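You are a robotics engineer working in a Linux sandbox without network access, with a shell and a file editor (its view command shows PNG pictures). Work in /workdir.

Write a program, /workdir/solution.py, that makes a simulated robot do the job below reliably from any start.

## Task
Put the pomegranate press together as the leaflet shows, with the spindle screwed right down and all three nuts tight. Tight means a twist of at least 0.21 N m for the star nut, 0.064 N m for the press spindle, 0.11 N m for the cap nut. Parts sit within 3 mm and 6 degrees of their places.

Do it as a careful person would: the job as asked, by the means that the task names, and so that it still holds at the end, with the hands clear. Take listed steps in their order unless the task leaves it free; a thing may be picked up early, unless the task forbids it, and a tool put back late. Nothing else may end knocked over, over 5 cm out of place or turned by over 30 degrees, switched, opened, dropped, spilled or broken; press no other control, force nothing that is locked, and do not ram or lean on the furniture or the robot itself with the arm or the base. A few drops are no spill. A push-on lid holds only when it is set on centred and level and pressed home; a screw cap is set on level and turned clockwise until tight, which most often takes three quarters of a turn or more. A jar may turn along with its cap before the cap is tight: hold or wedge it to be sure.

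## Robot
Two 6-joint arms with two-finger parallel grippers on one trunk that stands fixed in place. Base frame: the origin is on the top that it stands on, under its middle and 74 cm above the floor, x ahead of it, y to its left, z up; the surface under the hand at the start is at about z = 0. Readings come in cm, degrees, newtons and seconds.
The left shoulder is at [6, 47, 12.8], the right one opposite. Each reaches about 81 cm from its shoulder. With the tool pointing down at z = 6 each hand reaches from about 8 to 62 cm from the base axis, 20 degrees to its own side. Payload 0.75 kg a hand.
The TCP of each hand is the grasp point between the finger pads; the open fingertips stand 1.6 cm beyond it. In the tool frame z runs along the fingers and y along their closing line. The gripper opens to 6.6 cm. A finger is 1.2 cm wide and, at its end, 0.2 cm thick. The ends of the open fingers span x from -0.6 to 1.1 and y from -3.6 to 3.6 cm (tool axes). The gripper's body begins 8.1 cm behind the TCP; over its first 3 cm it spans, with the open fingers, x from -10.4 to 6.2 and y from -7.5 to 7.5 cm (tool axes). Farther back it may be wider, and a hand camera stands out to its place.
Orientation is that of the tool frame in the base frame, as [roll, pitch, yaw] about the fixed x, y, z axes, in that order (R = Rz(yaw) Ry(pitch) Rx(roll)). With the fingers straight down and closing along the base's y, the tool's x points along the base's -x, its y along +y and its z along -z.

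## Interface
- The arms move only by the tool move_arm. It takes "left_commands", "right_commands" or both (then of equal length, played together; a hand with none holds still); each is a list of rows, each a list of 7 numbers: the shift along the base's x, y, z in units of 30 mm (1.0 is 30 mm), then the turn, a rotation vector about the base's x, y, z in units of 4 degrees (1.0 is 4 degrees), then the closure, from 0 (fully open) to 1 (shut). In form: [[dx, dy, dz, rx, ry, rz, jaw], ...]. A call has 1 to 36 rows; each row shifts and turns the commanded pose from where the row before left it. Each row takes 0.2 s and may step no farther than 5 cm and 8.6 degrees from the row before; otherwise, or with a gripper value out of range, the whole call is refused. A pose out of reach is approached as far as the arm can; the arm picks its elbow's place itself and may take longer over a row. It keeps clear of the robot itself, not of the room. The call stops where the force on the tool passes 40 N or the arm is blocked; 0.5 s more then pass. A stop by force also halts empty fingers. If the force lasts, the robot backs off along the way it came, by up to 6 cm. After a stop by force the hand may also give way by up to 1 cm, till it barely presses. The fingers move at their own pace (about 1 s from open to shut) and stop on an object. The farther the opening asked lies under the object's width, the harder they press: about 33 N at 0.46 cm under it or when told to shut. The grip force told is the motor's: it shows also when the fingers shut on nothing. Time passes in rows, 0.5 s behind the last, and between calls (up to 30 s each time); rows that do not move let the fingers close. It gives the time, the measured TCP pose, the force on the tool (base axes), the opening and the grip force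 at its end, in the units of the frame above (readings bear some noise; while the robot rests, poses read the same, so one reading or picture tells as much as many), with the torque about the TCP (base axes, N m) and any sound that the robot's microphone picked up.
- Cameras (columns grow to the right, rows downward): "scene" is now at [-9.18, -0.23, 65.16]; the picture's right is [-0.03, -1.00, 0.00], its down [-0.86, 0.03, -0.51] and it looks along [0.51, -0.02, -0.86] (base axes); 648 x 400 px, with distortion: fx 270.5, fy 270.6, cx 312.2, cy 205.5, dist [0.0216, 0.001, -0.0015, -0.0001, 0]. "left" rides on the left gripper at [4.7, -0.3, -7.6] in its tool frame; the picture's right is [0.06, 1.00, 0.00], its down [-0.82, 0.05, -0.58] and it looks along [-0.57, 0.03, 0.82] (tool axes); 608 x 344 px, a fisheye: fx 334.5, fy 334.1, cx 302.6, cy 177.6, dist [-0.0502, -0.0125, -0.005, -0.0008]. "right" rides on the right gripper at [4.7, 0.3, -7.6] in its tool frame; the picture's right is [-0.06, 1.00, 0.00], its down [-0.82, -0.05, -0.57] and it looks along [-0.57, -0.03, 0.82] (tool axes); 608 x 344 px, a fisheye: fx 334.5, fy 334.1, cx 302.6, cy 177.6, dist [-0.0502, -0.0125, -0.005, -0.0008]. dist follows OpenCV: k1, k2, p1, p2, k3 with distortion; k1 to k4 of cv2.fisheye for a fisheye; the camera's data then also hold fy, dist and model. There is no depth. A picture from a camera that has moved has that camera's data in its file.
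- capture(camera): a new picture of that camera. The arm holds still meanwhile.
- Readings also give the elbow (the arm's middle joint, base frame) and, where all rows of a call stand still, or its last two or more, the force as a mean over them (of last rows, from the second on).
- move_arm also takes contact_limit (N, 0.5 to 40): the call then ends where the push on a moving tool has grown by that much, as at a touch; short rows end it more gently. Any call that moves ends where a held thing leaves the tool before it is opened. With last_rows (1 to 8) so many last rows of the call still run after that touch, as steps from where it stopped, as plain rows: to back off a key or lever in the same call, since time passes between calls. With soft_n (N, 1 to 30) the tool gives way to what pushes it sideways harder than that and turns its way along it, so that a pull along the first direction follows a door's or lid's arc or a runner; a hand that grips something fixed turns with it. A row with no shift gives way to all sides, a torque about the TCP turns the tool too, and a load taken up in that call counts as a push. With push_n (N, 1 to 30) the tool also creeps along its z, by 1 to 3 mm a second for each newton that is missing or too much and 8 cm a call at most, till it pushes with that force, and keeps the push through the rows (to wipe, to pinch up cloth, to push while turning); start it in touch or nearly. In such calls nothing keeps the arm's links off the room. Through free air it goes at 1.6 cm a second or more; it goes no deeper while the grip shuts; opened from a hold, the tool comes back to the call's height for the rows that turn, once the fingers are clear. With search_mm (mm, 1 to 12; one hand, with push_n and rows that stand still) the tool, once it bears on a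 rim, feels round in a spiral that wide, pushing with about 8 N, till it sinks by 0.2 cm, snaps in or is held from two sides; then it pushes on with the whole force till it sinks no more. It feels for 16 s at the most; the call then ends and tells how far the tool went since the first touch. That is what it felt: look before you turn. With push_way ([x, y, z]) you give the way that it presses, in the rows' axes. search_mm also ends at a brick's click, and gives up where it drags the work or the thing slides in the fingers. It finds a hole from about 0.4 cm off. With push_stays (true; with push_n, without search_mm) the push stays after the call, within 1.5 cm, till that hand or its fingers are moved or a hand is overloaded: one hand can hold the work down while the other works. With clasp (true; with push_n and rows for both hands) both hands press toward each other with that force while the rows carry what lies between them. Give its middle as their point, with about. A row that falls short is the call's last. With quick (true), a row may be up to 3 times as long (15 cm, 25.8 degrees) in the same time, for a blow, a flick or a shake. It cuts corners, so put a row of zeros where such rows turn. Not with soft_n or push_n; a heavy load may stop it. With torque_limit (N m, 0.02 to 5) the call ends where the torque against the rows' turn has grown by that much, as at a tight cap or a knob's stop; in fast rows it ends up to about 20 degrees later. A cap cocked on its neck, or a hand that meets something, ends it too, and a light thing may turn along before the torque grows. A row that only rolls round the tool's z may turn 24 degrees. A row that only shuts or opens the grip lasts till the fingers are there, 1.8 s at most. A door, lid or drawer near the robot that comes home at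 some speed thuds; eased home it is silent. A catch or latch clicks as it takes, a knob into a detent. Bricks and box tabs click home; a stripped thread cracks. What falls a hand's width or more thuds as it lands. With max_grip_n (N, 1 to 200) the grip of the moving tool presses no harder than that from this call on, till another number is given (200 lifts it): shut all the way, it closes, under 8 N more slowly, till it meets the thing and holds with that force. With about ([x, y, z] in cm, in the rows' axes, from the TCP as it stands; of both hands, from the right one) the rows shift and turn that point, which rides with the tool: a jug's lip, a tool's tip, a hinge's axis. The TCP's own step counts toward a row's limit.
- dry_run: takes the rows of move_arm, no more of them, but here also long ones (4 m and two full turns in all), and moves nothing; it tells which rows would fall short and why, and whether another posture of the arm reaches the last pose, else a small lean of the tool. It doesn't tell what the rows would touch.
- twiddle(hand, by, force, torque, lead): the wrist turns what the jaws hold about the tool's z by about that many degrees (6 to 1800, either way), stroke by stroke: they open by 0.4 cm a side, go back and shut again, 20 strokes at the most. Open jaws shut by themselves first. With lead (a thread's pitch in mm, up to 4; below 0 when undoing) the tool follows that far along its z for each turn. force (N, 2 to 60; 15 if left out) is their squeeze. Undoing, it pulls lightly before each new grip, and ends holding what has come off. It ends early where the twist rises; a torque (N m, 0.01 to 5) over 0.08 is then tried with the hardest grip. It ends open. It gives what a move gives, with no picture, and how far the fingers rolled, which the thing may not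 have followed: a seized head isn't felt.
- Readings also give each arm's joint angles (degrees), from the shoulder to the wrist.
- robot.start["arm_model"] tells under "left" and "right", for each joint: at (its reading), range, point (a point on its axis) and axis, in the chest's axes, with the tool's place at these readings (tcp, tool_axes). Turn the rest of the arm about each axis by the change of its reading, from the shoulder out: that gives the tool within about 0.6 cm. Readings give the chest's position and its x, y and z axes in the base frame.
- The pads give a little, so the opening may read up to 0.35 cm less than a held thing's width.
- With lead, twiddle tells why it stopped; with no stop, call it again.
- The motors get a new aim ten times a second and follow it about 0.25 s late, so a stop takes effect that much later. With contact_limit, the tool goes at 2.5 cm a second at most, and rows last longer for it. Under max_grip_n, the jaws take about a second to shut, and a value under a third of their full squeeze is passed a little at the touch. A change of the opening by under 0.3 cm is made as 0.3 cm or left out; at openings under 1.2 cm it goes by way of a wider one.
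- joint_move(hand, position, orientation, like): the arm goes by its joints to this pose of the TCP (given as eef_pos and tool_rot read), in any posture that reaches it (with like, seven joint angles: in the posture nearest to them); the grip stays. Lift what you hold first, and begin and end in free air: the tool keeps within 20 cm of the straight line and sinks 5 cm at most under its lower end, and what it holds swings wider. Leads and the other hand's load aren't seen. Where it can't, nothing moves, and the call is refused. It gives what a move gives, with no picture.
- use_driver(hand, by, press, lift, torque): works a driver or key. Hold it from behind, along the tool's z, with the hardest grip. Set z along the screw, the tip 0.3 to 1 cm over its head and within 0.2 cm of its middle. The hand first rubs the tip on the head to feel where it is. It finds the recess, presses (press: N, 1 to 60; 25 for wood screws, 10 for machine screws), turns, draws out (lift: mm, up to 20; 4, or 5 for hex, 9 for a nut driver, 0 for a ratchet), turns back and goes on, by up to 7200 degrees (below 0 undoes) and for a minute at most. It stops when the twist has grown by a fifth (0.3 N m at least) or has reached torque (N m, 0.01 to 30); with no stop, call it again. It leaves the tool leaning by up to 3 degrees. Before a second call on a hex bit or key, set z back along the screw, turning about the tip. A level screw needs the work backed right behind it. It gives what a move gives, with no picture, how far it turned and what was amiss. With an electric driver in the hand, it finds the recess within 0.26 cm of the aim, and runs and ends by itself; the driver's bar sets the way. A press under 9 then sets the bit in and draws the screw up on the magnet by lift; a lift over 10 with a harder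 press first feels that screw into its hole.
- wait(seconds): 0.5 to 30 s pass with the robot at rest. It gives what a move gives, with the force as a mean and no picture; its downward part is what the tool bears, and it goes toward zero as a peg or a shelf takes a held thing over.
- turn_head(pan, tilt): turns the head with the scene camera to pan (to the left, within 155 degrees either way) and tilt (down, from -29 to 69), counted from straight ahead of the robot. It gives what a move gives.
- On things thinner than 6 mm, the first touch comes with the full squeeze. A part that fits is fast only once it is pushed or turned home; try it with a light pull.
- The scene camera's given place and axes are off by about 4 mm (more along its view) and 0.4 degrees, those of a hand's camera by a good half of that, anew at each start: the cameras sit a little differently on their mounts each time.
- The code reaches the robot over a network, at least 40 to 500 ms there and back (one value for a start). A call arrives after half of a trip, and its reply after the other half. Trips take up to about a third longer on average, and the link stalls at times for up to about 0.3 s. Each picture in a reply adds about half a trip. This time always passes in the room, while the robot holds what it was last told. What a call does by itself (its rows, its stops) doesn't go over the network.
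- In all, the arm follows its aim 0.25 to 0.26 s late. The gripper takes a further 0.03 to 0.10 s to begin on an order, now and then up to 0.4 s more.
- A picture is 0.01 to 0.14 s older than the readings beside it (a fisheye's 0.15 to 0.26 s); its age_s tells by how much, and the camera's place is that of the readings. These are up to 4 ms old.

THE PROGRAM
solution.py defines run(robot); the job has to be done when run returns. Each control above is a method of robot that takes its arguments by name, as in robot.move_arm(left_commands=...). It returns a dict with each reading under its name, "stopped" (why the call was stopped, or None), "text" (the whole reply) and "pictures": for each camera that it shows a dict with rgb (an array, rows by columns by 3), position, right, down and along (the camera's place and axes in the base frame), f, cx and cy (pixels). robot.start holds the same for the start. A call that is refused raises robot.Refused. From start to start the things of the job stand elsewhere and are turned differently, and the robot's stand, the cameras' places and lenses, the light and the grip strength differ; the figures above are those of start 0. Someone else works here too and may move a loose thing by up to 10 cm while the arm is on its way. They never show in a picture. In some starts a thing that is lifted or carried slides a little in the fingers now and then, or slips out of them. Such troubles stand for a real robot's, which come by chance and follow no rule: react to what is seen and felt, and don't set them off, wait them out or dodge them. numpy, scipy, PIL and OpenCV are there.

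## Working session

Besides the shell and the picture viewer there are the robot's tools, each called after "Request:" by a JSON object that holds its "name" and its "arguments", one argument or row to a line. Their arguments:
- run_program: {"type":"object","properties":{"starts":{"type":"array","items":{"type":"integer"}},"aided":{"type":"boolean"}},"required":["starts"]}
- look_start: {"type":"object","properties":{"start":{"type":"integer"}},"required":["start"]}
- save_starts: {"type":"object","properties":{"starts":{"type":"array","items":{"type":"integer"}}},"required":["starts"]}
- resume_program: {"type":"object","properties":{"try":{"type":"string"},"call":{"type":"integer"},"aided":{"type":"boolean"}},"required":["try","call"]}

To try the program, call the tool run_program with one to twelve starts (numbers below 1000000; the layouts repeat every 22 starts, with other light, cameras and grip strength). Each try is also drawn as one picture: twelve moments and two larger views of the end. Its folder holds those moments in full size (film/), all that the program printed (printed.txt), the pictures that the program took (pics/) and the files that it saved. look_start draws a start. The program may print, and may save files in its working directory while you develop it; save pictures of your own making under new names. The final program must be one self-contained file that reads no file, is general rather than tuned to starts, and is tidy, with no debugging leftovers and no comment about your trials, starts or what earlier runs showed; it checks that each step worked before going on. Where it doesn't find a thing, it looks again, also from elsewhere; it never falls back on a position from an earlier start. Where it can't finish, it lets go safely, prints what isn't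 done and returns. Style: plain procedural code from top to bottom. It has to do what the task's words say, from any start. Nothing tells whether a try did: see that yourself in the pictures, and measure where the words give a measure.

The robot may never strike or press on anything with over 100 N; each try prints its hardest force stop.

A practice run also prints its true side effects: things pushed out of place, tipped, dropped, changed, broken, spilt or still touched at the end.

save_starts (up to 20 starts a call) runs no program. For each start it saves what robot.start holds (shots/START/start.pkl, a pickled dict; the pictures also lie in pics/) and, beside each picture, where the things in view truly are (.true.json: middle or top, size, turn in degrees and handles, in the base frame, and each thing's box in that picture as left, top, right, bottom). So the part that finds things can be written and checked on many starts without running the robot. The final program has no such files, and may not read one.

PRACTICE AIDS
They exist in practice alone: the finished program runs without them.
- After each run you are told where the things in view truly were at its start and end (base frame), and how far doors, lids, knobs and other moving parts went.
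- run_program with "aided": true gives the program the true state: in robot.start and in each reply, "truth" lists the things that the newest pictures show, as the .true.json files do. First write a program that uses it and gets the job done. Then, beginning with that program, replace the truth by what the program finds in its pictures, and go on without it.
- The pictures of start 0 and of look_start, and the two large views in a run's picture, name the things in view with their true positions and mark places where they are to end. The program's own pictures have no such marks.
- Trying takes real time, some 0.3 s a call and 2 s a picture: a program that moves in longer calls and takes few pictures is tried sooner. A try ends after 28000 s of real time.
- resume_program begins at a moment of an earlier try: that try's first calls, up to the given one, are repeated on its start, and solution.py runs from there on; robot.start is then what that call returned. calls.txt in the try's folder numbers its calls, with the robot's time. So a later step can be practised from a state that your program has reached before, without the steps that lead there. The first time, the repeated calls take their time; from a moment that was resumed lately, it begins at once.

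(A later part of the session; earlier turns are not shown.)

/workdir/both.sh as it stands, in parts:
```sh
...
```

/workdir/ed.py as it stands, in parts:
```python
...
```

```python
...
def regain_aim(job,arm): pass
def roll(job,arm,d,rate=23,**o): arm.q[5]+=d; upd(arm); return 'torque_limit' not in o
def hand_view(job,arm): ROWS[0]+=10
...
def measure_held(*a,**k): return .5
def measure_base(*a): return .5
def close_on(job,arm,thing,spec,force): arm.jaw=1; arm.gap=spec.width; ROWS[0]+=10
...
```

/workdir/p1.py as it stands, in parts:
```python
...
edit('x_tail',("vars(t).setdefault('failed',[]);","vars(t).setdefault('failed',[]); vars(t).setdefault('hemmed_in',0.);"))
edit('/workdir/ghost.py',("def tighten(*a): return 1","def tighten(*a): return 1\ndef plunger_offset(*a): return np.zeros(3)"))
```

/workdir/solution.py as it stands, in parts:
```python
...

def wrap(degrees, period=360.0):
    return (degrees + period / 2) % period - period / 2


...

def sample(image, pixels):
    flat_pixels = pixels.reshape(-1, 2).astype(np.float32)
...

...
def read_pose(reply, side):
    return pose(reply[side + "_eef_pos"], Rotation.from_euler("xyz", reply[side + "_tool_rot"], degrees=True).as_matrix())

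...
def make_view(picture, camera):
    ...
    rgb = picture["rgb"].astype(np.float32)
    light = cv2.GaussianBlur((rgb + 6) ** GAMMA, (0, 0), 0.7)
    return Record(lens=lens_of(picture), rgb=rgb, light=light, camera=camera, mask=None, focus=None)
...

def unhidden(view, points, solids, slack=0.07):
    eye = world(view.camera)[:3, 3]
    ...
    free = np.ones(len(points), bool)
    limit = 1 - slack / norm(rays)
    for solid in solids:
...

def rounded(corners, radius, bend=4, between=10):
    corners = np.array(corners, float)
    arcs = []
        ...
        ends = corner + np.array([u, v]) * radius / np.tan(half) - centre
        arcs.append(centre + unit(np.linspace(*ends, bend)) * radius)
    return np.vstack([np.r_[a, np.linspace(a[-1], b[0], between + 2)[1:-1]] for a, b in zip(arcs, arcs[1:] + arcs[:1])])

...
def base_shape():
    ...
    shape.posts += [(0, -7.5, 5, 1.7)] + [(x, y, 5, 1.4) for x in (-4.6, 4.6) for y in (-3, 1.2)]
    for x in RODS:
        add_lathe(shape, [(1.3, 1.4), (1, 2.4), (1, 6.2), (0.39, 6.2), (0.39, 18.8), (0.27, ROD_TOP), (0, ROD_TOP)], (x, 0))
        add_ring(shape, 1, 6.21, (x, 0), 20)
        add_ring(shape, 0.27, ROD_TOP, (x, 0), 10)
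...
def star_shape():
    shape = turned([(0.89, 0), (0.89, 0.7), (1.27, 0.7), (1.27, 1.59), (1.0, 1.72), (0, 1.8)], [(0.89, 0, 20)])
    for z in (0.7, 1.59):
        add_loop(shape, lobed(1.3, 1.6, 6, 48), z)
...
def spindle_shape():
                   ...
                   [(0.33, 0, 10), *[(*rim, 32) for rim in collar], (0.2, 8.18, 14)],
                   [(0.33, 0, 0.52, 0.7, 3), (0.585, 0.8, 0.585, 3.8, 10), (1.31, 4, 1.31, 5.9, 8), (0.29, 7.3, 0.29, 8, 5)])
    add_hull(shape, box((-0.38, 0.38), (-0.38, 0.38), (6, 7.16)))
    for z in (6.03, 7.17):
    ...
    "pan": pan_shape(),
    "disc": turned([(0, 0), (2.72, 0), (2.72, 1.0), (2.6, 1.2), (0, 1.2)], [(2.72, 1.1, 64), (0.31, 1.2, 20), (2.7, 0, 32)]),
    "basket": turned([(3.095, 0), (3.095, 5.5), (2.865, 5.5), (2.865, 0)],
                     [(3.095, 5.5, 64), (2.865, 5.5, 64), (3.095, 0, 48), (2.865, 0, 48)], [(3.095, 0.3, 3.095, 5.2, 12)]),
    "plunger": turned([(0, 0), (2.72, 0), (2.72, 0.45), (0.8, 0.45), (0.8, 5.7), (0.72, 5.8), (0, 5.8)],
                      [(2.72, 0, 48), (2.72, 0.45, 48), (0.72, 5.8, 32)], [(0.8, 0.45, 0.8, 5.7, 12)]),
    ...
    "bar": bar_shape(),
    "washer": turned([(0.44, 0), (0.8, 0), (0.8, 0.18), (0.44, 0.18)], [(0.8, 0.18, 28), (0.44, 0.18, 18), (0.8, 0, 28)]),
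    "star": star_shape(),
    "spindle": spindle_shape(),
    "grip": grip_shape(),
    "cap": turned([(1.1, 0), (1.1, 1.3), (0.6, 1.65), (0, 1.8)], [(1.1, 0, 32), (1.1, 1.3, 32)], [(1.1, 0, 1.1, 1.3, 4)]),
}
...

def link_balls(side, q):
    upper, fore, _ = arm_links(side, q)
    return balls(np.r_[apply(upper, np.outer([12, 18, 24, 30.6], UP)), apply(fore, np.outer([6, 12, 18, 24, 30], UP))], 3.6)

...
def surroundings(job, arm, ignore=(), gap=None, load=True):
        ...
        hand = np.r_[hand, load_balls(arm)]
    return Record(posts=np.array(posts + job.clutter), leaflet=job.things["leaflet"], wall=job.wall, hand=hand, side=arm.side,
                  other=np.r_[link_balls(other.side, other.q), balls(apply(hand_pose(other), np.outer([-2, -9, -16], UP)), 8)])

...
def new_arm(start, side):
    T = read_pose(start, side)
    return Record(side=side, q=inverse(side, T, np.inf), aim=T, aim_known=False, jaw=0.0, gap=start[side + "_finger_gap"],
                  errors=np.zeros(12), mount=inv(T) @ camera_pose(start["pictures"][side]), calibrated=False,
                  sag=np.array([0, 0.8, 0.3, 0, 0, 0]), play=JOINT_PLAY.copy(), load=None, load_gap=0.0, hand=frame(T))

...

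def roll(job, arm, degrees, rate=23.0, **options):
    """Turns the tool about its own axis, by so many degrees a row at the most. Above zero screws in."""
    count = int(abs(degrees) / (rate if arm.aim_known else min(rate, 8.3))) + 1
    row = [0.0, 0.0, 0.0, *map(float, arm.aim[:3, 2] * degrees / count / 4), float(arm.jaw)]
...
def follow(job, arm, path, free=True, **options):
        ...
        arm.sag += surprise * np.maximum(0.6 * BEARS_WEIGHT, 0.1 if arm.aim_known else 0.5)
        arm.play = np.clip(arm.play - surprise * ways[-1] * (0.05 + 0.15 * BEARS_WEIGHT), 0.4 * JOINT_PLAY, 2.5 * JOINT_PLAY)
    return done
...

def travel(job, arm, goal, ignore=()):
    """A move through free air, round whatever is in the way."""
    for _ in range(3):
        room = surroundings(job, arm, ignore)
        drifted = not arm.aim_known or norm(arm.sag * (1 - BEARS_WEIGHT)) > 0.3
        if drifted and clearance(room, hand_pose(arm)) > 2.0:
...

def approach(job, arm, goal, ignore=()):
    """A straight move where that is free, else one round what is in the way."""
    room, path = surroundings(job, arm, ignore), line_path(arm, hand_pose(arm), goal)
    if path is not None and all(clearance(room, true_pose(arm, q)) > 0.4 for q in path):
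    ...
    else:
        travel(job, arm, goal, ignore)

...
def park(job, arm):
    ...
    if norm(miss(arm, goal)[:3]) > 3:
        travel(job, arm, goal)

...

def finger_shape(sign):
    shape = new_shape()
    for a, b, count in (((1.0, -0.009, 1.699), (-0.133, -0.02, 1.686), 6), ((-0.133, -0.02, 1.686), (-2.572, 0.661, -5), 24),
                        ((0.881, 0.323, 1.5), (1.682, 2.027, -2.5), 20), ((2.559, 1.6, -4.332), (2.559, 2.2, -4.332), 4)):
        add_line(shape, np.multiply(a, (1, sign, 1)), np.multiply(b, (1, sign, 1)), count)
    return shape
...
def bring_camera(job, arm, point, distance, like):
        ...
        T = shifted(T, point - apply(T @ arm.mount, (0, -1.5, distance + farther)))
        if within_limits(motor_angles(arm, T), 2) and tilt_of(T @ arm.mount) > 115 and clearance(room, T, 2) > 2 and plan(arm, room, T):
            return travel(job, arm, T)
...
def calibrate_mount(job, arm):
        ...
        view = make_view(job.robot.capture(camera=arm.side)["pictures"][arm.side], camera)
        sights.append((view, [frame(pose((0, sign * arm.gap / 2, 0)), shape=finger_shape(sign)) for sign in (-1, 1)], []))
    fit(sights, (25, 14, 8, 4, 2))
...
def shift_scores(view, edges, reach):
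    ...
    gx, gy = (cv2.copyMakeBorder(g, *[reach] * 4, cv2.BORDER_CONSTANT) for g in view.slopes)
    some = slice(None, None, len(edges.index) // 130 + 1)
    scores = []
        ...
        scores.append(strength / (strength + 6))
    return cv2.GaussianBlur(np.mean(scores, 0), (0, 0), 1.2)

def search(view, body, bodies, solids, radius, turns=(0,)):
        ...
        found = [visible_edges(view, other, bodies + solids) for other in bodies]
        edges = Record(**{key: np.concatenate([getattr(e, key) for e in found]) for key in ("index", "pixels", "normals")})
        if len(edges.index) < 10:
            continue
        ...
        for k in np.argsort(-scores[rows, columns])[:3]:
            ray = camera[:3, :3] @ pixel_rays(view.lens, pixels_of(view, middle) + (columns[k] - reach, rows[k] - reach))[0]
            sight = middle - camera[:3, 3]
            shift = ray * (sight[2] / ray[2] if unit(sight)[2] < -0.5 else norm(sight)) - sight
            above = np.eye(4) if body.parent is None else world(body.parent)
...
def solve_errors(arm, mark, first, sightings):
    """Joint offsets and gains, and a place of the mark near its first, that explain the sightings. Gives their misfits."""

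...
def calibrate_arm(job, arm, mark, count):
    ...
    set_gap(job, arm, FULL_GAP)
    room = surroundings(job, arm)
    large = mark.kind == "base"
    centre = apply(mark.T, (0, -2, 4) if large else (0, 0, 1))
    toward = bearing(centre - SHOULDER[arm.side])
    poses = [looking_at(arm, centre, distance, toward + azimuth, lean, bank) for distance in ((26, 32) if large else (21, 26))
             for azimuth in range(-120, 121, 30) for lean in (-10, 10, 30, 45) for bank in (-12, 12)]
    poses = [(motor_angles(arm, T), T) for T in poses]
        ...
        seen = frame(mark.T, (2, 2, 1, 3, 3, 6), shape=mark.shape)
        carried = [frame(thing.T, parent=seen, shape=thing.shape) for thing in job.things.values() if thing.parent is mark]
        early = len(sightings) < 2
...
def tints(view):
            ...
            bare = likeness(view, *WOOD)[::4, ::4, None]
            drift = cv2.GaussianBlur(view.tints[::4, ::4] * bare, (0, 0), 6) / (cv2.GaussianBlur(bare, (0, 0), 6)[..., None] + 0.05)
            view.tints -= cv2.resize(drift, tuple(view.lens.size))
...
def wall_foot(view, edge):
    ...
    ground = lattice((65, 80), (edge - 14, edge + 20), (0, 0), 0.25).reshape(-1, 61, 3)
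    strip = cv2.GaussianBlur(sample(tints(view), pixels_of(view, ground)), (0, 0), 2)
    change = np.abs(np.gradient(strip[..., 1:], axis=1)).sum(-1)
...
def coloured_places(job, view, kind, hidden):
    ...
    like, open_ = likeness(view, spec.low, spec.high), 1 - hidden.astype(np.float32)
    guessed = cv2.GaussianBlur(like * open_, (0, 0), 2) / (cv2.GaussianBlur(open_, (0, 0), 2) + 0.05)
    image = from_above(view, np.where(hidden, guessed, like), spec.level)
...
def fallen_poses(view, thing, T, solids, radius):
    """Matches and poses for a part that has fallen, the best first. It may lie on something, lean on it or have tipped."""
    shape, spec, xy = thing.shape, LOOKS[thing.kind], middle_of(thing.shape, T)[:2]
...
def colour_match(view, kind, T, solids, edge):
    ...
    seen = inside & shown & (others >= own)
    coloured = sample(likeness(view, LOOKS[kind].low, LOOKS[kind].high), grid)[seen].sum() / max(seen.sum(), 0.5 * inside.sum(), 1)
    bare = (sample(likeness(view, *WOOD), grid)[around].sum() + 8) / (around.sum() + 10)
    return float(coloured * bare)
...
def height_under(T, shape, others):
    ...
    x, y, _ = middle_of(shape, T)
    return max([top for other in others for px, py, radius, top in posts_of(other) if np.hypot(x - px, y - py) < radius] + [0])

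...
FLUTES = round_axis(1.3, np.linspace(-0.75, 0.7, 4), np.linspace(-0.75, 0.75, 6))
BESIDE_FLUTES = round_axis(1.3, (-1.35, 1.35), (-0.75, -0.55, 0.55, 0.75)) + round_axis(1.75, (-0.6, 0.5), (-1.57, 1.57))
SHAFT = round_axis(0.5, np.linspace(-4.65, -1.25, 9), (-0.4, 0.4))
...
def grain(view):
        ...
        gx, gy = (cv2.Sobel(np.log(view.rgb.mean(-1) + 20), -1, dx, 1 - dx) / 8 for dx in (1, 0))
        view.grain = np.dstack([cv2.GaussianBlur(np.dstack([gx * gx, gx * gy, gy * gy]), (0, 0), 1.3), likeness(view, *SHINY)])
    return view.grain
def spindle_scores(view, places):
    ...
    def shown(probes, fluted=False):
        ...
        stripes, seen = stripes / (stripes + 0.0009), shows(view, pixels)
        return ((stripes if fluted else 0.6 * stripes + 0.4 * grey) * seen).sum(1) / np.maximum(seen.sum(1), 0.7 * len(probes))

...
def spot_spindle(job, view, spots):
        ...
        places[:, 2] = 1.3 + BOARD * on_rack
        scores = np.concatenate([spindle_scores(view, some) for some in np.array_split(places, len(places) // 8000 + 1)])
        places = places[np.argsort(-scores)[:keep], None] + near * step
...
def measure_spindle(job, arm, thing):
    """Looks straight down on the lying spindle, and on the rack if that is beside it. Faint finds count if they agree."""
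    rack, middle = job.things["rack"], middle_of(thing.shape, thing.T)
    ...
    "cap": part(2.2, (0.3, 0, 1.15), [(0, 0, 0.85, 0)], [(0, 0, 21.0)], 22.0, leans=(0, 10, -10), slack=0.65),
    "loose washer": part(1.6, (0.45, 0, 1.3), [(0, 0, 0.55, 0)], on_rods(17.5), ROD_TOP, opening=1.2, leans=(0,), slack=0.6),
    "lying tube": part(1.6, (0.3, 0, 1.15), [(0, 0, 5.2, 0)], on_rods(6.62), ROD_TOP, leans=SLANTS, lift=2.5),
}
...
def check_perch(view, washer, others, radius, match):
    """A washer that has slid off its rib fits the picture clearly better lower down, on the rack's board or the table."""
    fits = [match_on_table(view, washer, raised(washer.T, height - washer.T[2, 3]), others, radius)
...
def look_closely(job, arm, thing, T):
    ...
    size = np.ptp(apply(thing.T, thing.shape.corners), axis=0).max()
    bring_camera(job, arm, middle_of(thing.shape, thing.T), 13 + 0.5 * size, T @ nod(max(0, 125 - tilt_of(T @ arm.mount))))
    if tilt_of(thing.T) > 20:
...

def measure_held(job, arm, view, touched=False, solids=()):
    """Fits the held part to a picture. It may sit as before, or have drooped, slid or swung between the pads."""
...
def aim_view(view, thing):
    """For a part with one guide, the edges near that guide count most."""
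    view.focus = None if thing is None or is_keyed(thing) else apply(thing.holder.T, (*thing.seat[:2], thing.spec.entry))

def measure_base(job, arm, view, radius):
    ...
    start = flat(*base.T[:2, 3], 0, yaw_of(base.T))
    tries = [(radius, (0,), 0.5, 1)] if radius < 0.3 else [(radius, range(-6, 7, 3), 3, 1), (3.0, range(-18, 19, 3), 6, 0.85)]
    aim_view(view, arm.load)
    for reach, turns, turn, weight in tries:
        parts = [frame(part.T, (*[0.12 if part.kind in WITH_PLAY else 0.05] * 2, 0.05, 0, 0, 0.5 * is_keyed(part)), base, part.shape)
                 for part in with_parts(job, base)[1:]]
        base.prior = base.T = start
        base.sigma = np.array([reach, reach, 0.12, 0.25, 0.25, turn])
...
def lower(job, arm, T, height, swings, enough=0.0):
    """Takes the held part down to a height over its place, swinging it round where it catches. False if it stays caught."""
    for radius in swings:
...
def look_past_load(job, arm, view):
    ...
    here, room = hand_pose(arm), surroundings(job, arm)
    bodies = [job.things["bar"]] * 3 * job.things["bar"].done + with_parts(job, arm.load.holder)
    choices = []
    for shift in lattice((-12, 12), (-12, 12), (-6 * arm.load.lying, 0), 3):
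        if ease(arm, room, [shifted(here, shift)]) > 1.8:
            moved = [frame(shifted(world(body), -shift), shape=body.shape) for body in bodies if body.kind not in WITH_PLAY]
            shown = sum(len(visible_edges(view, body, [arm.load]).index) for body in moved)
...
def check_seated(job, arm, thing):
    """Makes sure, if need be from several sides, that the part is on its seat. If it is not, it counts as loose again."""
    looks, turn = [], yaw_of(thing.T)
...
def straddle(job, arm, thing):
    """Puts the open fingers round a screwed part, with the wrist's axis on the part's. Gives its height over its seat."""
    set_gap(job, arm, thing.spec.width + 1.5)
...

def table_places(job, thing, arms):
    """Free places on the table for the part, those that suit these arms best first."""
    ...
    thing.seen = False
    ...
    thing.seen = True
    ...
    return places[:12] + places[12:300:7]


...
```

```bash
cd /workdir && cp -r src old/src_pre_tidy && cat > p2.py <<'EOF'
from ed import edit
edit('a_geo',('''def wrap(degrees, period=360.0):
    return (degrees + period / 2) % period - period / 2''','''def wrap(degrees):
    return (degrees + 180) % 360 - 180'''))
edit('x_tail',("round(wrap(yaw_of(est)-yaw_of(P),180),1)","round(wrap(2*(yaw_of(est)-yaw_of(P)))/2,1)"))
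edit('c_arm',('''    return pose(reply[side + "_eef_pos"], Rotation.from_euler("xyz", reply[side + "_tool_rot"], degrees=True).as_matrix())''',
'''    turn = Rotation.from_euler("xyz", reply[side + "_tool_rot"], degrees=True)
    return pose(reply[side + "_eef_pos"], turn.as_matrix())'''))
edit('d_fit',('def unhidden(view, points, solids, slack=0.07):','def unhidden(view, points, solids):'),('limit = 1 - slack / norm(rays)','limit = 1 - 0.07 / norm(rays)'))
edit('e_parts',
('''def rounded(corners, radius, bend=4, between=10):
    corners''','''def rounded(corners, radius):
    """Points along a polygon with rounded corners."""
    corners'''),
('np.linspace(*ends, bend)','np.linspace(*ends, 4)'),('b[0], between + 2)','b[0], 12)'),
('''    for x in RODS:
        add_lathe(shape, [(1.3, 1.4), (1, 2.4), (1, 6.2), (0.39, 6.2), (0.39, 18.8), (0.27, ROD_TOP), (0, ROD_TOP)], (x, 0))
''','''    rod = [(1.3, 1.4), (1, 2.4), (1, 6.2), (0.39, 6.2), (0.39, 18.8), (0.27, ROD_TOP), (0, ROD_TOP)]
    for x in RODS:
        add_lathe(shape, rod, (x, 0))
'''),
('''(0.585, 0.8, 0.585, 3.8, 10), (1.31, 4, 1.31, 5.9, 8), (0.29, 7.3, 0.29, 8, 5)])''','''(0.585, 0.8, 0.585, 3.8, 10), (1.31, 4, 1.31, 5.9, 8),
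                    (0.29, 7.3, 0.29, 8, 5)])'''),
('''(2.6, 1.2), (0, 1.2)], [(2.72, 1.1, 64)''','''(2.6, 1.2), (0, 1.2)],
                   [(2.72, 1.1, 64)'''),
('''(2.865, 0, 48)], [(3.095, 0.3''','''(2.865, 0, 48)],
                     [(3.095, 0.3'''),
('''(0.44, 0.18)], [(0.8, 0.18, 28)''','''(0.44, 0.18)],
                     [(0.8, 0.18, 28)'''),
('''(0, 1.8)], [(1.1, 0, 32), (1.1, 1.3, 32)]''','''(0, 1.8)],
                  [(1.1, 0, 32), (1.1, 1.3, 32)]'''))
edit('f_room',
('''    return balls(np.r_[apply(upper, np.outer([12, 18, 24, 30.6], UP)), apply(fore, np.outer([6, 12, 18, 24, 30], UP))], 3.6)''',
'''    return np.r_[balls_along(upper, (12, 18, 24, 30.6), 3.6), balls_along(fore, (6, 12, 18, 24, 30), 3.6)]'''),
('''def link_balls(''','''def balls_along(T, distances, radius):
    return balls(apply(T, np.outer(distances, UP)), radius)


def link_balls('''),
('''    return Record(posts=np.array(posts + job.clutter), leaflet=job.things["leaflet"], wall=job.wall, hand=hand, side=arm.side,
                  other=np.r_[link_balls(other.side, other.q), balls(apply(hand_pose(other), np.outer([-2, -9, -16], UP)), 8)])''',
'''    other_arm = np.r_[link_balls(other.side, other.q), balls_along(hand_pose(other), (-2, -9, -16), 8)]
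    return Record(posts=np.array(posts + job.clutter), leaflet=job.things["leaflet"], wall=job.wall, hand=hand,
                  side=arm.side, other=other_arm)'''))
edit('g_move',
('''    return Record(side=side, q=inverse(side, T, np.inf), aim=T, aim_known=False, jaw=0.0, gap=start[side + "_finger_gap"],
                  errors=np.zeros(12), mount=inv(T) @ camera_pose(start["pictures"][side]), calibrated=False,
                  sag=np.array([0, 0.8, 0.3, 0, 0, 0]), play=JOINT_PLAY.copy(), load=None, load_gap=0.0, hand=frame(T))''',
'''    return Record(side=side, q=inverse(side, T, np.inf), hand=frame(T), aim=T, aim_known=False,
                  jaw=0.0, gap=start[side + "_finger_gap"], load=None, load_gap=0.0,
                  errors=np.zeros(12), mount=inv(T) @ camera_pose(start["pictures"][side]), calibrated=False,
                  sag=np.array([0, 0.8, 0.3, 0, 0, 0]), play=JOINT_PLAY.copy())'''),
('''        arm.play = np.clip(arm.play - surprise * ways[-1] * (0.05 + 0.15 * BEARS_WEIGHT), 0.4 * JOINT_PLAY, 2.5 * JOINT_PLAY)''',
'''        arm.play -= surprise * ways[-1] * (0.05 + 0.15 * BEARS_WEIGHT)
        arm.play = np.clip(arm.play, 0.4 * JOINT_PLAY, 2.5 * JOINT_PLAY)'''),
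('''def roll(job, arm, degrees, rate=23.0, **options):
    """Turns the tool about its own axis, by so many degrees a row at the most. Above zero screws in."""
    count = int(abs(degrees) / (rate if arm.aim_known else min(rate, 8.3))) + 1''',
'''def roll(job, arm, degrees, **options):
    """Turns the tool about its own axis. Above zero screws in."""
    count = int(abs(degrees) / (23 if arm.aim_known else 8.3)) + 1'''),
('def travel(job, arm, goal, ignore=()):','def travel(job, arm, goal):'),
('''        room = surroundings(job, arm, ignore)
''','''        room = surroundings(job, arm)
'''),
('def approach(job, arm, goal, ignore=()):','def approach(job, arm, goal):'),
('room, path = surroundings(job, arm, ignore),','room, path = surroundings(job, arm),'),
('travel(job, arm, goal, ignore)','travel(job, arm, goal)'))
edit('h_look',
('''    for a, b, count in (((1.0, -0.009, 1.699), (-0.133, -0.02, 1.686), 6), ((-0.133, -0.02, 1.686), (-2.572, 0.661, -5), 24),
                        ((0.881, 0.323, 1.5), (1.682, 2.027, -2.5), 20), ((2.559, 1.6, -4.332), (2.559, 2.2, -4.332), 4)):
''','''    for a, b, count in FINGER_EDGES:
'''),
('''

def finger_shape(''','''FINGER_EDGES = [((1.0, -0.009, 1.699), (-0.133, -0.02, 1.686), 6), ((-0.133, -0.02, 1.686), (-2.572, 0.661, -5), 24),
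                ((0.881, 0.323, 1.5), (1.682, 2.027, -2.5), 20), ((2.559, 1.6, -4.332), (2.559, 2.2, -4.332), 4)]


def finger_shape('''),
('''        if within_limits(motor_angles(arm, T), 2) and tilt_of(T @ arm.mount) > 115 and clearance(room, T, 2) > 2 and plan(arm, room, T):''',
'''        looks_down = tilt_of(T @ arm.mount) > 115
        if looks_down and within_limits(motor_angles(arm, T), 2) and clearance(room, T, 2) > 2 and plan(arm, room, T):'''),
('''        sights.append((view, [frame(pose((0, sign * arm.gap / 2, 0)), shape=finger_shape(sign)) for sign in (-1, 1)], []))''',
'''        fingers = [frame(pose((0, sign * arm.gap / 2, 0)), shape=finger_shape(sign)) for sign in (-1, 1)]
        sights.append((view, fingers, []))'''),
('''        edges = Record(**{key: np.concatenate([getattr(e, key) for e in found]) for key in ("index", "pixels", "normals")})
        if len(edges.index) < 10:''','''        edges = Record(pixels=np.vstack([e.pixels for e in found]), normals=np.vstack([e.normals for e in found]))
        if len(edges.pixels) < 10:'''),
('len(edges.index) // 130 + 1','len(edges.pixels) // 130 + 1'),
('''            ray = camera[:3, :3] @ pixel_rays(view.lens, pixels_of(view, middle) + (columns[k] - reach, rows[k] - reach))[0]
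            sight = middle - camera[:3, 3]
''','''            pixel = pixels_of(view, middle) + (columns[k] - reach, rows[k] - reach)
            ray, sight = camera[:3, :3] @ pixel_rays(view.lens, pixel)[0], middle - camera[:3, 3]
'''),
('''"""Joint offsets and gains, and a place of the mark near its first, that explain the sightings. Gives their misfits."""''',
'''"""Finds joint offsets and gains, and a place of the mark, that explain the sightings. Gives their misfits."""'''),
('''    poses = [looking_at(arm, centre, distance, toward + azimuth, lean, bank) for distance in ((26, 32) if large else (21, 26))
             for azimuth in range(-120, 121, 30) for lean in (-10, 10, 30, 45) for bank in (-12, 12)]''',
'''    looks = itertools.product((26, 32) if large else (21, 26), range(-120, 121, 30), (-10, 10, 30, 45), (-12, 12))
    poses = [looking_at(arm, centre, distance, toward + azimuth, lean, bank) for distance, azimuth, lean, bank in looks]'''),
('''[frame(thing.T, parent=seen, shape=thing.shape) for thing in job.things.values() if thing.parent is mark]''',
'''[frame(thing.T, parent=seen, shape=thing.shape) for thing in with_parts(job, mark)[1:]]'''))
edit('i_find',
('''            drift = cv2.GaussianBlur(view.tints[::4, ::4] * bare, (0, 0), 6) / (cv2.GaussianBlur(bare, (0, 0), 6)[..., None] + 0.05)''',
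'''            drift = blurred(view.tints[::4, ::4] * bare, 6) / (blurred(bare, 6)[..., None] + 0.05)'''),
('strip = cv2.GaussianBlur(sample(tints(view), pixels_of(view, ground)), (0, 0), 2)','strip = blurred(sample(tints(view), pixels_of(view, ground)), 2)'),
('guessed = cv2.GaussianBlur(like * open_, (0, 0), 2) / (cv2.GaussianBlur(open_, (0, 0), 2) + 0.05)','guessed = blurred(like * open_, 2) / (blurred(open_, 2) + 0.05)'),
('cv2.GaussianBlur(np.dstack([gx * gx, gx * gy, gy * gy]), (0, 0), 1.3)','blurred(np.dstack([gx * gx, gx * gy, gy * gy]), 1.3)'),
('''"""Matches and poses for a part that has fallen, the best first. It may lie on something, lean on it or have tipped."""''',
'''"""Matches and poses for a fallen part, the best first. It may lie on something, lean on it or have tipped."""'''),
('''    coloured = sample(likeness(view, LOOKS[kind].low, LOOKS[kind].high), grid)[seen].sum() / max(seen.sum(), 0.5 * inside.sum(), 1)''',
'''    coloured = sample(likeness(view, LOOKS[kind].low, LOOKS[kind].high), grid)[seen].sum()
    coloured /= max(seen.sum(), 0.5 * inside.sum(), 1)'''),
('''    return max([top for other in others for px, py, radius, top in posts_of(other) if np.hypot(x - px, y - py) < radius] + [0])''',
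'''    posts = [post for other in others for post in posts_of(other)]
    return max([top for px, py, radius, top in posts if np.hypot(x - px, y - py) < radius] + [0])'''),
('''BESIDE_FLUTES = round_axis(1.3, (-1.35, 1.35), (-0.75, -0.55, 0.55, 0.75)) + round_axis(1.75, (-0.6, 0.5), (-1.57, 1.57))''',
'''BESIDE_FLUTES = (round_axis(1.3, (-1.35, 1.35), (-0.75, -0.55, 0.55, 0.75))
                 + round_axis(1.75, (-0.6, 0.5), (-1.57, 1.57)))'''),
('''        return ((stripes if fluted else 0.6 * stripes + 0.4 * grey) * seen).sum(1) / np.maximum(seen.sum(1), 0.7 * len(probes))''',
'''        likeliness = stripes if fluted else 0.6 * stripes + 0.4 * grey
        return (likeliness * seen).sum(1) / np.maximum(seen.sum(1), 0.7 * len(probes))'''),
('''        scores = np.concatenate([spindle_scores(view, some) for some in np.array_split(places, len(places) // 8000 + 1)])''',
'''        batches = np.array_split(places, len(places) // 8000 + 1)
        scores = np.concatenate([spindle_scores(view, batch) for batch in batches])'''),
('''"""Looks straight down on the lying spindle, and on the rack if that is beside it. Faint finds count if they agree."""''',
'''"""Looks straight down on the lying spindle, and on the rack if that is near. Faint finds count if they agree."""'''))
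edit('a_geo',('''def sample(image''','''def blurred(image, sigma):
    return cv2.GaussianBlur(image, (0, 0), sigma)


def sample(image'''))
edit('d_fit',('cv2.GaussianBlur((rgb + 6) ** GAMMA, (0, 0), 0.7)','blurred((rgb + 6) ** GAMMA, 0.7)'))
edit('h_look',('cv2.GaussianBlur(np.mean(scores, 0), (0, 0), 1.2)','blurred(np.mean(scores, 0), 1.2)'))
edit('j_take',
('''on_rods(17.5), ROD_TOP, opening=1.2, leans=(0,), slack=0.6),''','''on_rods(17.5), ROD_TOP, opening=1.2, leans=(0,),
                         slack=0.6),'''),
('''"""A washer that has slid off its rib fits the picture clearly better lower down, on the rack's board or the table."""''',
'''"""A washer that has slid off its rib fits the picture clearly better on the rack's board or on the table."""'''),
('''    bring_camera(job, arm, middle_of(thing.shape, thing.T), 13 + 0.5 * size, T @ nod(max(0, 125 - tilt_of(T @ arm.mount))))''',
'''    looking_down = T @ nod(max(0, 125 - tilt_of(T @ arm.mount)))
    bring_camera(job, arm, middle_of(thing.shape, thing.T), 13 + 0.5 * size, looking_down)'''))
edit('k_put',
('''    view.focus = None if thing is None or is_keyed(thing) else apply(thing.holder.T, (*thing.seat[:2], thing.spec.entry))''',
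'''    one_guide = thing is not None and not is_keyed(thing)
    view.focus = apply(thing.holder.T, (*thing.seat[:2], thing.spec.entry)) if one_guide else None'''),
('''    tries = [(radius, (0,), 0.5, 1)] if radius < 0.3 else [(radius, range(-6, 7, 3), 3, 1), (3.0, range(-18, 19, 3), 6, 0.85)]
''','''    if radius < 0.3:
        tries = [(radius, (0,), 0.5, 1)]
    else:
        tries = [(radius, range(-6, 7, 3), 3, 1), (3.0, range(-18, 19, 3), 6, 0.85)]
'''),
('''        parts = [frame(part.T, (*[0.12 if part.kind in WITH_PLAY else 0.05] * 2, 0.05, 0, 0, 0.5 * is_keyed(part)), base, part.shape)
                 for part in with_parts(job, base)[1:]]
''','''        parts = [frame(part.T, play_of(part), base, part.shape) for part in with_parts(job, base)[1:]]
'''),
('''def measure_base(''','''def play_of(part):
    """By how much a part may be off its place on the base."""
    sideways = 0.12 if part.kind in WITH_PLAY else 0.05
    return sideways, sideways, 0.05, 0, 0, 0.5 * is_keyed(part)


def measure_base('''),
('''"""Takes the held part down to a height over its place, swinging it round where it catches. False if it stays caught."""''',
'''"""Lowers the held part to a height over its place, swinging it where it catches. False if it stays caught."""'''),
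('''    bodies = [job.things["bar"]] * 3 * job.things["bar"].done + with_parts(job, arm.load.holder)
''','''    bodies = [job.things["bar"]] * 3 * job.things["bar"].done + with_parts(job, arm.load.holder)
    bodies = [body for body in bodies if body.kind not in WITH_PLAY]
'''),
('''shape=body.shape) for body in bodies if body.kind not in WITH_PLAY]''','''shape=body.shape) for body in bodies]'''),
('''"""Makes sure, if need be from several sides, that the part is on its seat. If it is not, it counts as loose again."""''',
'''"""Makes sure, if need be from several sides, that the part is on its seat. If not, it counts as loose again."""'''),
('''"""Puts the open fingers round a screwed part, with the wrist's axis on the part's. Gives its height over its seat."""''',
'''"""Puts the open fingers round a screwed part, on its axis. Gives the part's height over its seat."""'''),
('def measure_held(job, arm, view','def measure_held(arm, view'),
('measure_held(job, arm, ','measure_held(arm, '))
edit('l_move',
('measure_held(job, arm, ','measure_held(arm, '),
('''    strain = lambda T: max(abs(norm((T[:3, 3] - SHOULDER[arm.side])[:2]) - 36) - 3 * (arm.side == "left") for arm in arms)
    thing.seen = False
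    places = free_places(job, [model], [move for move in moves if strain(move) < 30], 1.0)
    thing.seen = True
    places = [move @ rest for gap, move in sorted(places, key=lambda place: strain(place[1]) - 2.5 * min(place[0], 4))]
''','''    thing.seen = False
    places = free_places(job, [model], [move for move in moves if strain(move, arms) < 30], 1.0)
    thing.seen = True
    places.sort(key=lambda place: strain(place[1], arms) - 2.5 * min(place[0], 4))
    places = [move @ rest for _, move in places]
'''),
('''def table_places(''','''def strain(T, arms):
    """How far a place is from the distance at which each of these arms works best."""
    return max(abs(norm((T[:3, 3] - SHOULDER[arm.side])[:2]) - 36) - 3 * (arm.side == "left") for arm in arms)


def table_places('''),
('''"""The opening for a hold that slides the base, and such holds for each rod. The bar, once it is on, counts as rod 0."""''',
'''"""The opening and, for each rod, the holds that slide the base. The bar, once it is on, counts as rod 0."""'''),
('''        return 3.2, {rod: [grasp_pose(PARTS["tube"], (rod, 0, z, azimuth), lean) for (z, lean), azimuth in ways] for rod in RODS}''',
'''        return 3.2, {rod: [grasp_pose(PARTS["tube"], (rod, 0, z, azimuth), lean) for (z, lean), azimuth in ways]
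                     for rod in RODS}'''),
('''            score = ease(arm, room, [T, raised(T, 4), clear_above(T)])
            if score > 0 and ease(arm, far, [shifted(T, pull)]) > 0 and clearance(room, inv(move) @ shifted(T, pull)) > 0.3:''',
'''            score, end = ease(arm, room, [T, raised(T, 4), clear_above(T)]), shifted(T, pull)
            if score > 0 and ease(arm, far, [end]) > 0 and clearance(room, inv(move) @ end) > 0.3:'''))
edit('/workdir/ghost.py',('def roll(job,arm,d,rate=23,**o)','def roll(job,arm,d,**o)'))
EOF
PYTHONPATH=/workdir python p2.py && python build.py final && awk 'length>120' solution.py; grep -n "travel(job, arm, .*, \[" src/*.py; grep -n "wrap(.*, 1\?[0-9]*)" src/[a-m]*.py | grep -v "wrap(yaw" ; grep -n "travel(\|approach(" src/[a-m]*.py | cut -c1-150
```

```text
src/g_move.py:179:def travel(job, arm, goal):
src/g_move.py:195:def approach(job, arm, goal):
src/g_move.py:201:        travel(job, arm, goal)
src/g_move.py:219:        travel(job, arm, goal)
src/h_look.py:49:            return travel(job, arm, T)
src/h_look.py:148:            travel(job, arm, T)
src/j_take.py:200:    approach(job, arm, above)
src/k_put.py:129:            return travel(job, arm, raised(T, thing.hover))
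src/k_put.py:145:        approach(job, arm, best_of(choices)[1])
src/k_put.py:164:        approach(job, arm, raised(lined_up(arm), thing.hover))
src/k_put.py:279:        approach(job, arm, raised(T, 3))
src/k_put.py:377:    approach(job, arm, raised(upright_over(arm, thing, thing.seat[:2]), 3.5))
src/l_move.py:83:    travel(job, arm, raised(place @ put_grasp(thing, inv(in_hand(arm))), 4))
src/l_move.py:156:        travel(job, arm, clear_above(T))
```

```bash
cd /workdir && python q46.py | sed -n 10,20p; cat > q47.py <<'EOF'
from rp import *
for i in (117,121,123,146):
    job,v,s=shot((38,236),i); th=job.things['washer 2']
    try: measure_loose(job,job.arms['right'],th,2.8); print('ok')
    except Trouble as e: print(e,th.T[:3,3],th.racked)
job,v,s=shot((38,236),0); print(s['cam']); job=new_job.__wrapped__(job.robot) if hasattr(new_job,'__wrapped__') else job
survey(job,v); print({n:t.T[:2,3] for n,t in job.things.items() if t.seen})
job,v,s=shot((38,236),1); print(s['cam'])
EOF
python q47.py; time sh both.sh ghost.py
```

```text
38 235 134 0.41@1.53 c0.80 | 0.00@0.00 c0.00 | 0.29@0.79 c0.58 | 0.41@1.54 c0.80  true [1.6]
38 236 107 0.39@1.56 c0.67 | 0.00@0.00 c0.00 | 0.29@0.78 c0.06 | 0.39@1.56 c0.67  true [1.6, 1.6]
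38 236 117 0.41@1.56 c0.34 | 0.00@0.00 c0.00 | 0.38@0.82 c0.30 | 0.41@1.56 c0.34  true [1.6]
38 236 121 0.22@1.55 c0.75 | 0.00@0.00 c0.00 | 0.36@0.78 c0.80 | 0.23@1.53 c0.76  true [0.8]
38 236 123 0.24@1.55 c0.75 | 0.00@0.00 c0.00 | 0.36@0.78 c0.80 | 0.24@1.53 c0.75  true [0.8]
38 236 127 0.32@1.52 c0.80 | 0.00@0.00 c0.00 | 0.45@0.76 c0.80 | 0.33@1.50 c0.80  true [0.8]
38 236 131 0.29@1.54 c0.79 | 0.00@0.00 c0.00 | 0.42@0.75 c0.80 | 0.30@1.51 c0.79  true [0.8]
38 236 135 0.29@1.54 c0.79 | 0.00@0.00 c0.00 | 0.43@0.75 c0.80 | 0.29@1.52 c0.79  true [0.8]
38 236 139 0.21@1.56 c0.73 | 0.00@0.00 c0.00 | 0.35@0.78 c0.80 | 0.22@1.54 c0.74  true [0.8]
38 236 146 0.31@1.51 c0.77 | 0.00@0.00 c0.00 | 0.53@0.77 c0.78 | 0.31@1.51 c0.77  true [0.8]
38 237 104 0.43@1.60 c0.95 | 0.00@0.00 c0.00 | 0.31@0.81 c0.86 | 0.43@1.56 c0.94  true [1.6]
  look 0.41 0.34 [ 2.87  0.44 -0.01] 0
ok
the washer 2 lies lower than expected [ 48.43 -35.99   0.78] False
the washer 2 lies lower than expected [ 48.45 -35.96   0.78] False
the washer 2 lies lower than expected [ 48.96 -35.34   0.77] False
scene
{'base': array([35.17, -6.27]), 'leaflet': array([48.75, 12.04]), 'rack': array([ 48.65, -28.13]), 'cup': array([ 17.59, -15.37]), 'catcher': array([ 50.88, -45.98]), 'pan': array([34.03, 11.59]), 'disc': array([ 9.97, 25.3 ]), 'basket': array([17.07, 14.05]), 'plunger': array([34.37, 27.  ]), 'tube 1': array([ 48.54, -17.63]), 'tube 2': array([ 48.59, -22.63]), 'bar': array([ 22.4 , -31.45]), 'washer 1': array([ 48.7 , -33.43]), 'washer 2': array([ 48.75, -38.03]), 'star 1': array([ 36.23, -39.26]), 'star 2': array([ 36.91, -33.71]), 'grip': array([ 23.12, -44.66]), 'cap': array([ 36.51, -46.82])}
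right
0 19 1398 ['pan -9 l1.58(0.2 ', 'plunger -9 l2.0(1.6 ', 'spindle -9 r2.09(1.1 ', 'grip -9 r1.52(5.6 ']
1 23 1342 ['pan -0.58 l1.74(0.2 ', 'disc -9 l2.41(5.4 ', 'washer 1 0.27 r-9(1.6 ']
2 12 1257 ['grip -9 r1.43(5.6 ']
3 12 1235 ['plunger -9 l2.0(1.6 ']
4 12 1231 ['pan -9 l1.64(0.2 ']
5 25 1319 ['pan -0.6 l1.65(0.2 ', 'spindle 0.09 r2.04(1.1 ', 'grip -9 r1.74(5.6 ']
6 13 1273 ['pan -9 l1.68(0.2 ']
7 13 1310 ['disc -9 l2.41(5.4 ', 'DRAG', 'grip -9 r1.4(5.6 ']
8 15 1359 ['disc -9 l2.41(5.4 ', 'basket -9 l3.0(0.2 ', 'plunger -9 l2.0(1.6 ']
9 13 1221 ['spindle -9 r2.23(1.1 ']
10 14 1318 ['pan -9 l1.69(0.2 ', 'disc -9 l2.41(5.4 ']
11 13 1283 ['pan -9 l1.69(0.2 ', 'grip -9 r1.43(5.6 ']
12 18 1377 ['pan -9 l1.7(0.2 ', 'DRAG', 'spindle -9 r2.1(1.1 ', 'grip -9 r1.43(5.6 ']
13 21 1463 ['pan -9 l1.72(0.2 ', 'disc -9 l2.41(5.4 ', 'DRAG', 'plunger -9 l2.0(1.6 ', 'spindle -9 r2.15(2.6 ']
14 23 1341 ['pan -0.79 l1.69(0.2 ', 'spindle 0.14 r2.29(1.1 ', 'grip -9 r1.63(5.6 ']
15 18 1443 ['pan -9 l1.66(0.2 ', 'disc -9 l2.41(5.4 ', 'DRAG', 'plunger -9 l2.0(1.6 ', 'cap -9 r1.43(2.2 ']
16 28 1448 ['pan -9 l1.7(0.2 ', 'disc -9 l2.41(5.4 ', 'DRAG', 'plunger -9 l2.0(1.6 ', 'spindle -9 r0.36(1.1 ']
17 14 1319 ['pan -0.58 l1.69(0.2 ', 'disc -9 l2.41(5.4 ']
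18 17 1379 ['pan -9 l1.69(0.2 ', 'disc -9 l2.41(5.4 ', 'DRAG', 'grip -9 r1.42(5.6 ']
19 13 1322 ['pan -9 l1.68(0.2 ', 'disc -9 l2.41(5.4 ']
20 22 1417 ['pan -9 l1.67(0.2 ', 'disc -9 l2.41(5.4 ', 'DRAG', 'spindle -9 r2.17(2.6 ']
21 15 1288 ['disc -9 l2.41(5.4 ', 'cap -9 r1.12(2.2 ']
real	3m25.310s
user	6m13.517s
sys	0m0.858s
```

```bash
cd /workdir && ls runs | tail -3 && python build.py final && awk 'length>120' solution.py | wc -l && grep -c DBG solution.py; rm -rf old/src_041; cp -r src old/src_041; python build.py dev && tail -3 solution.py
```

```text
038_start242
039_start234
040_start234
0
0
    print(last,[l[:70] for l in L if l.startswith(('Trouble','CRASH','Not','The'))][:8])
def run(robot): logged(_run,robot)
```

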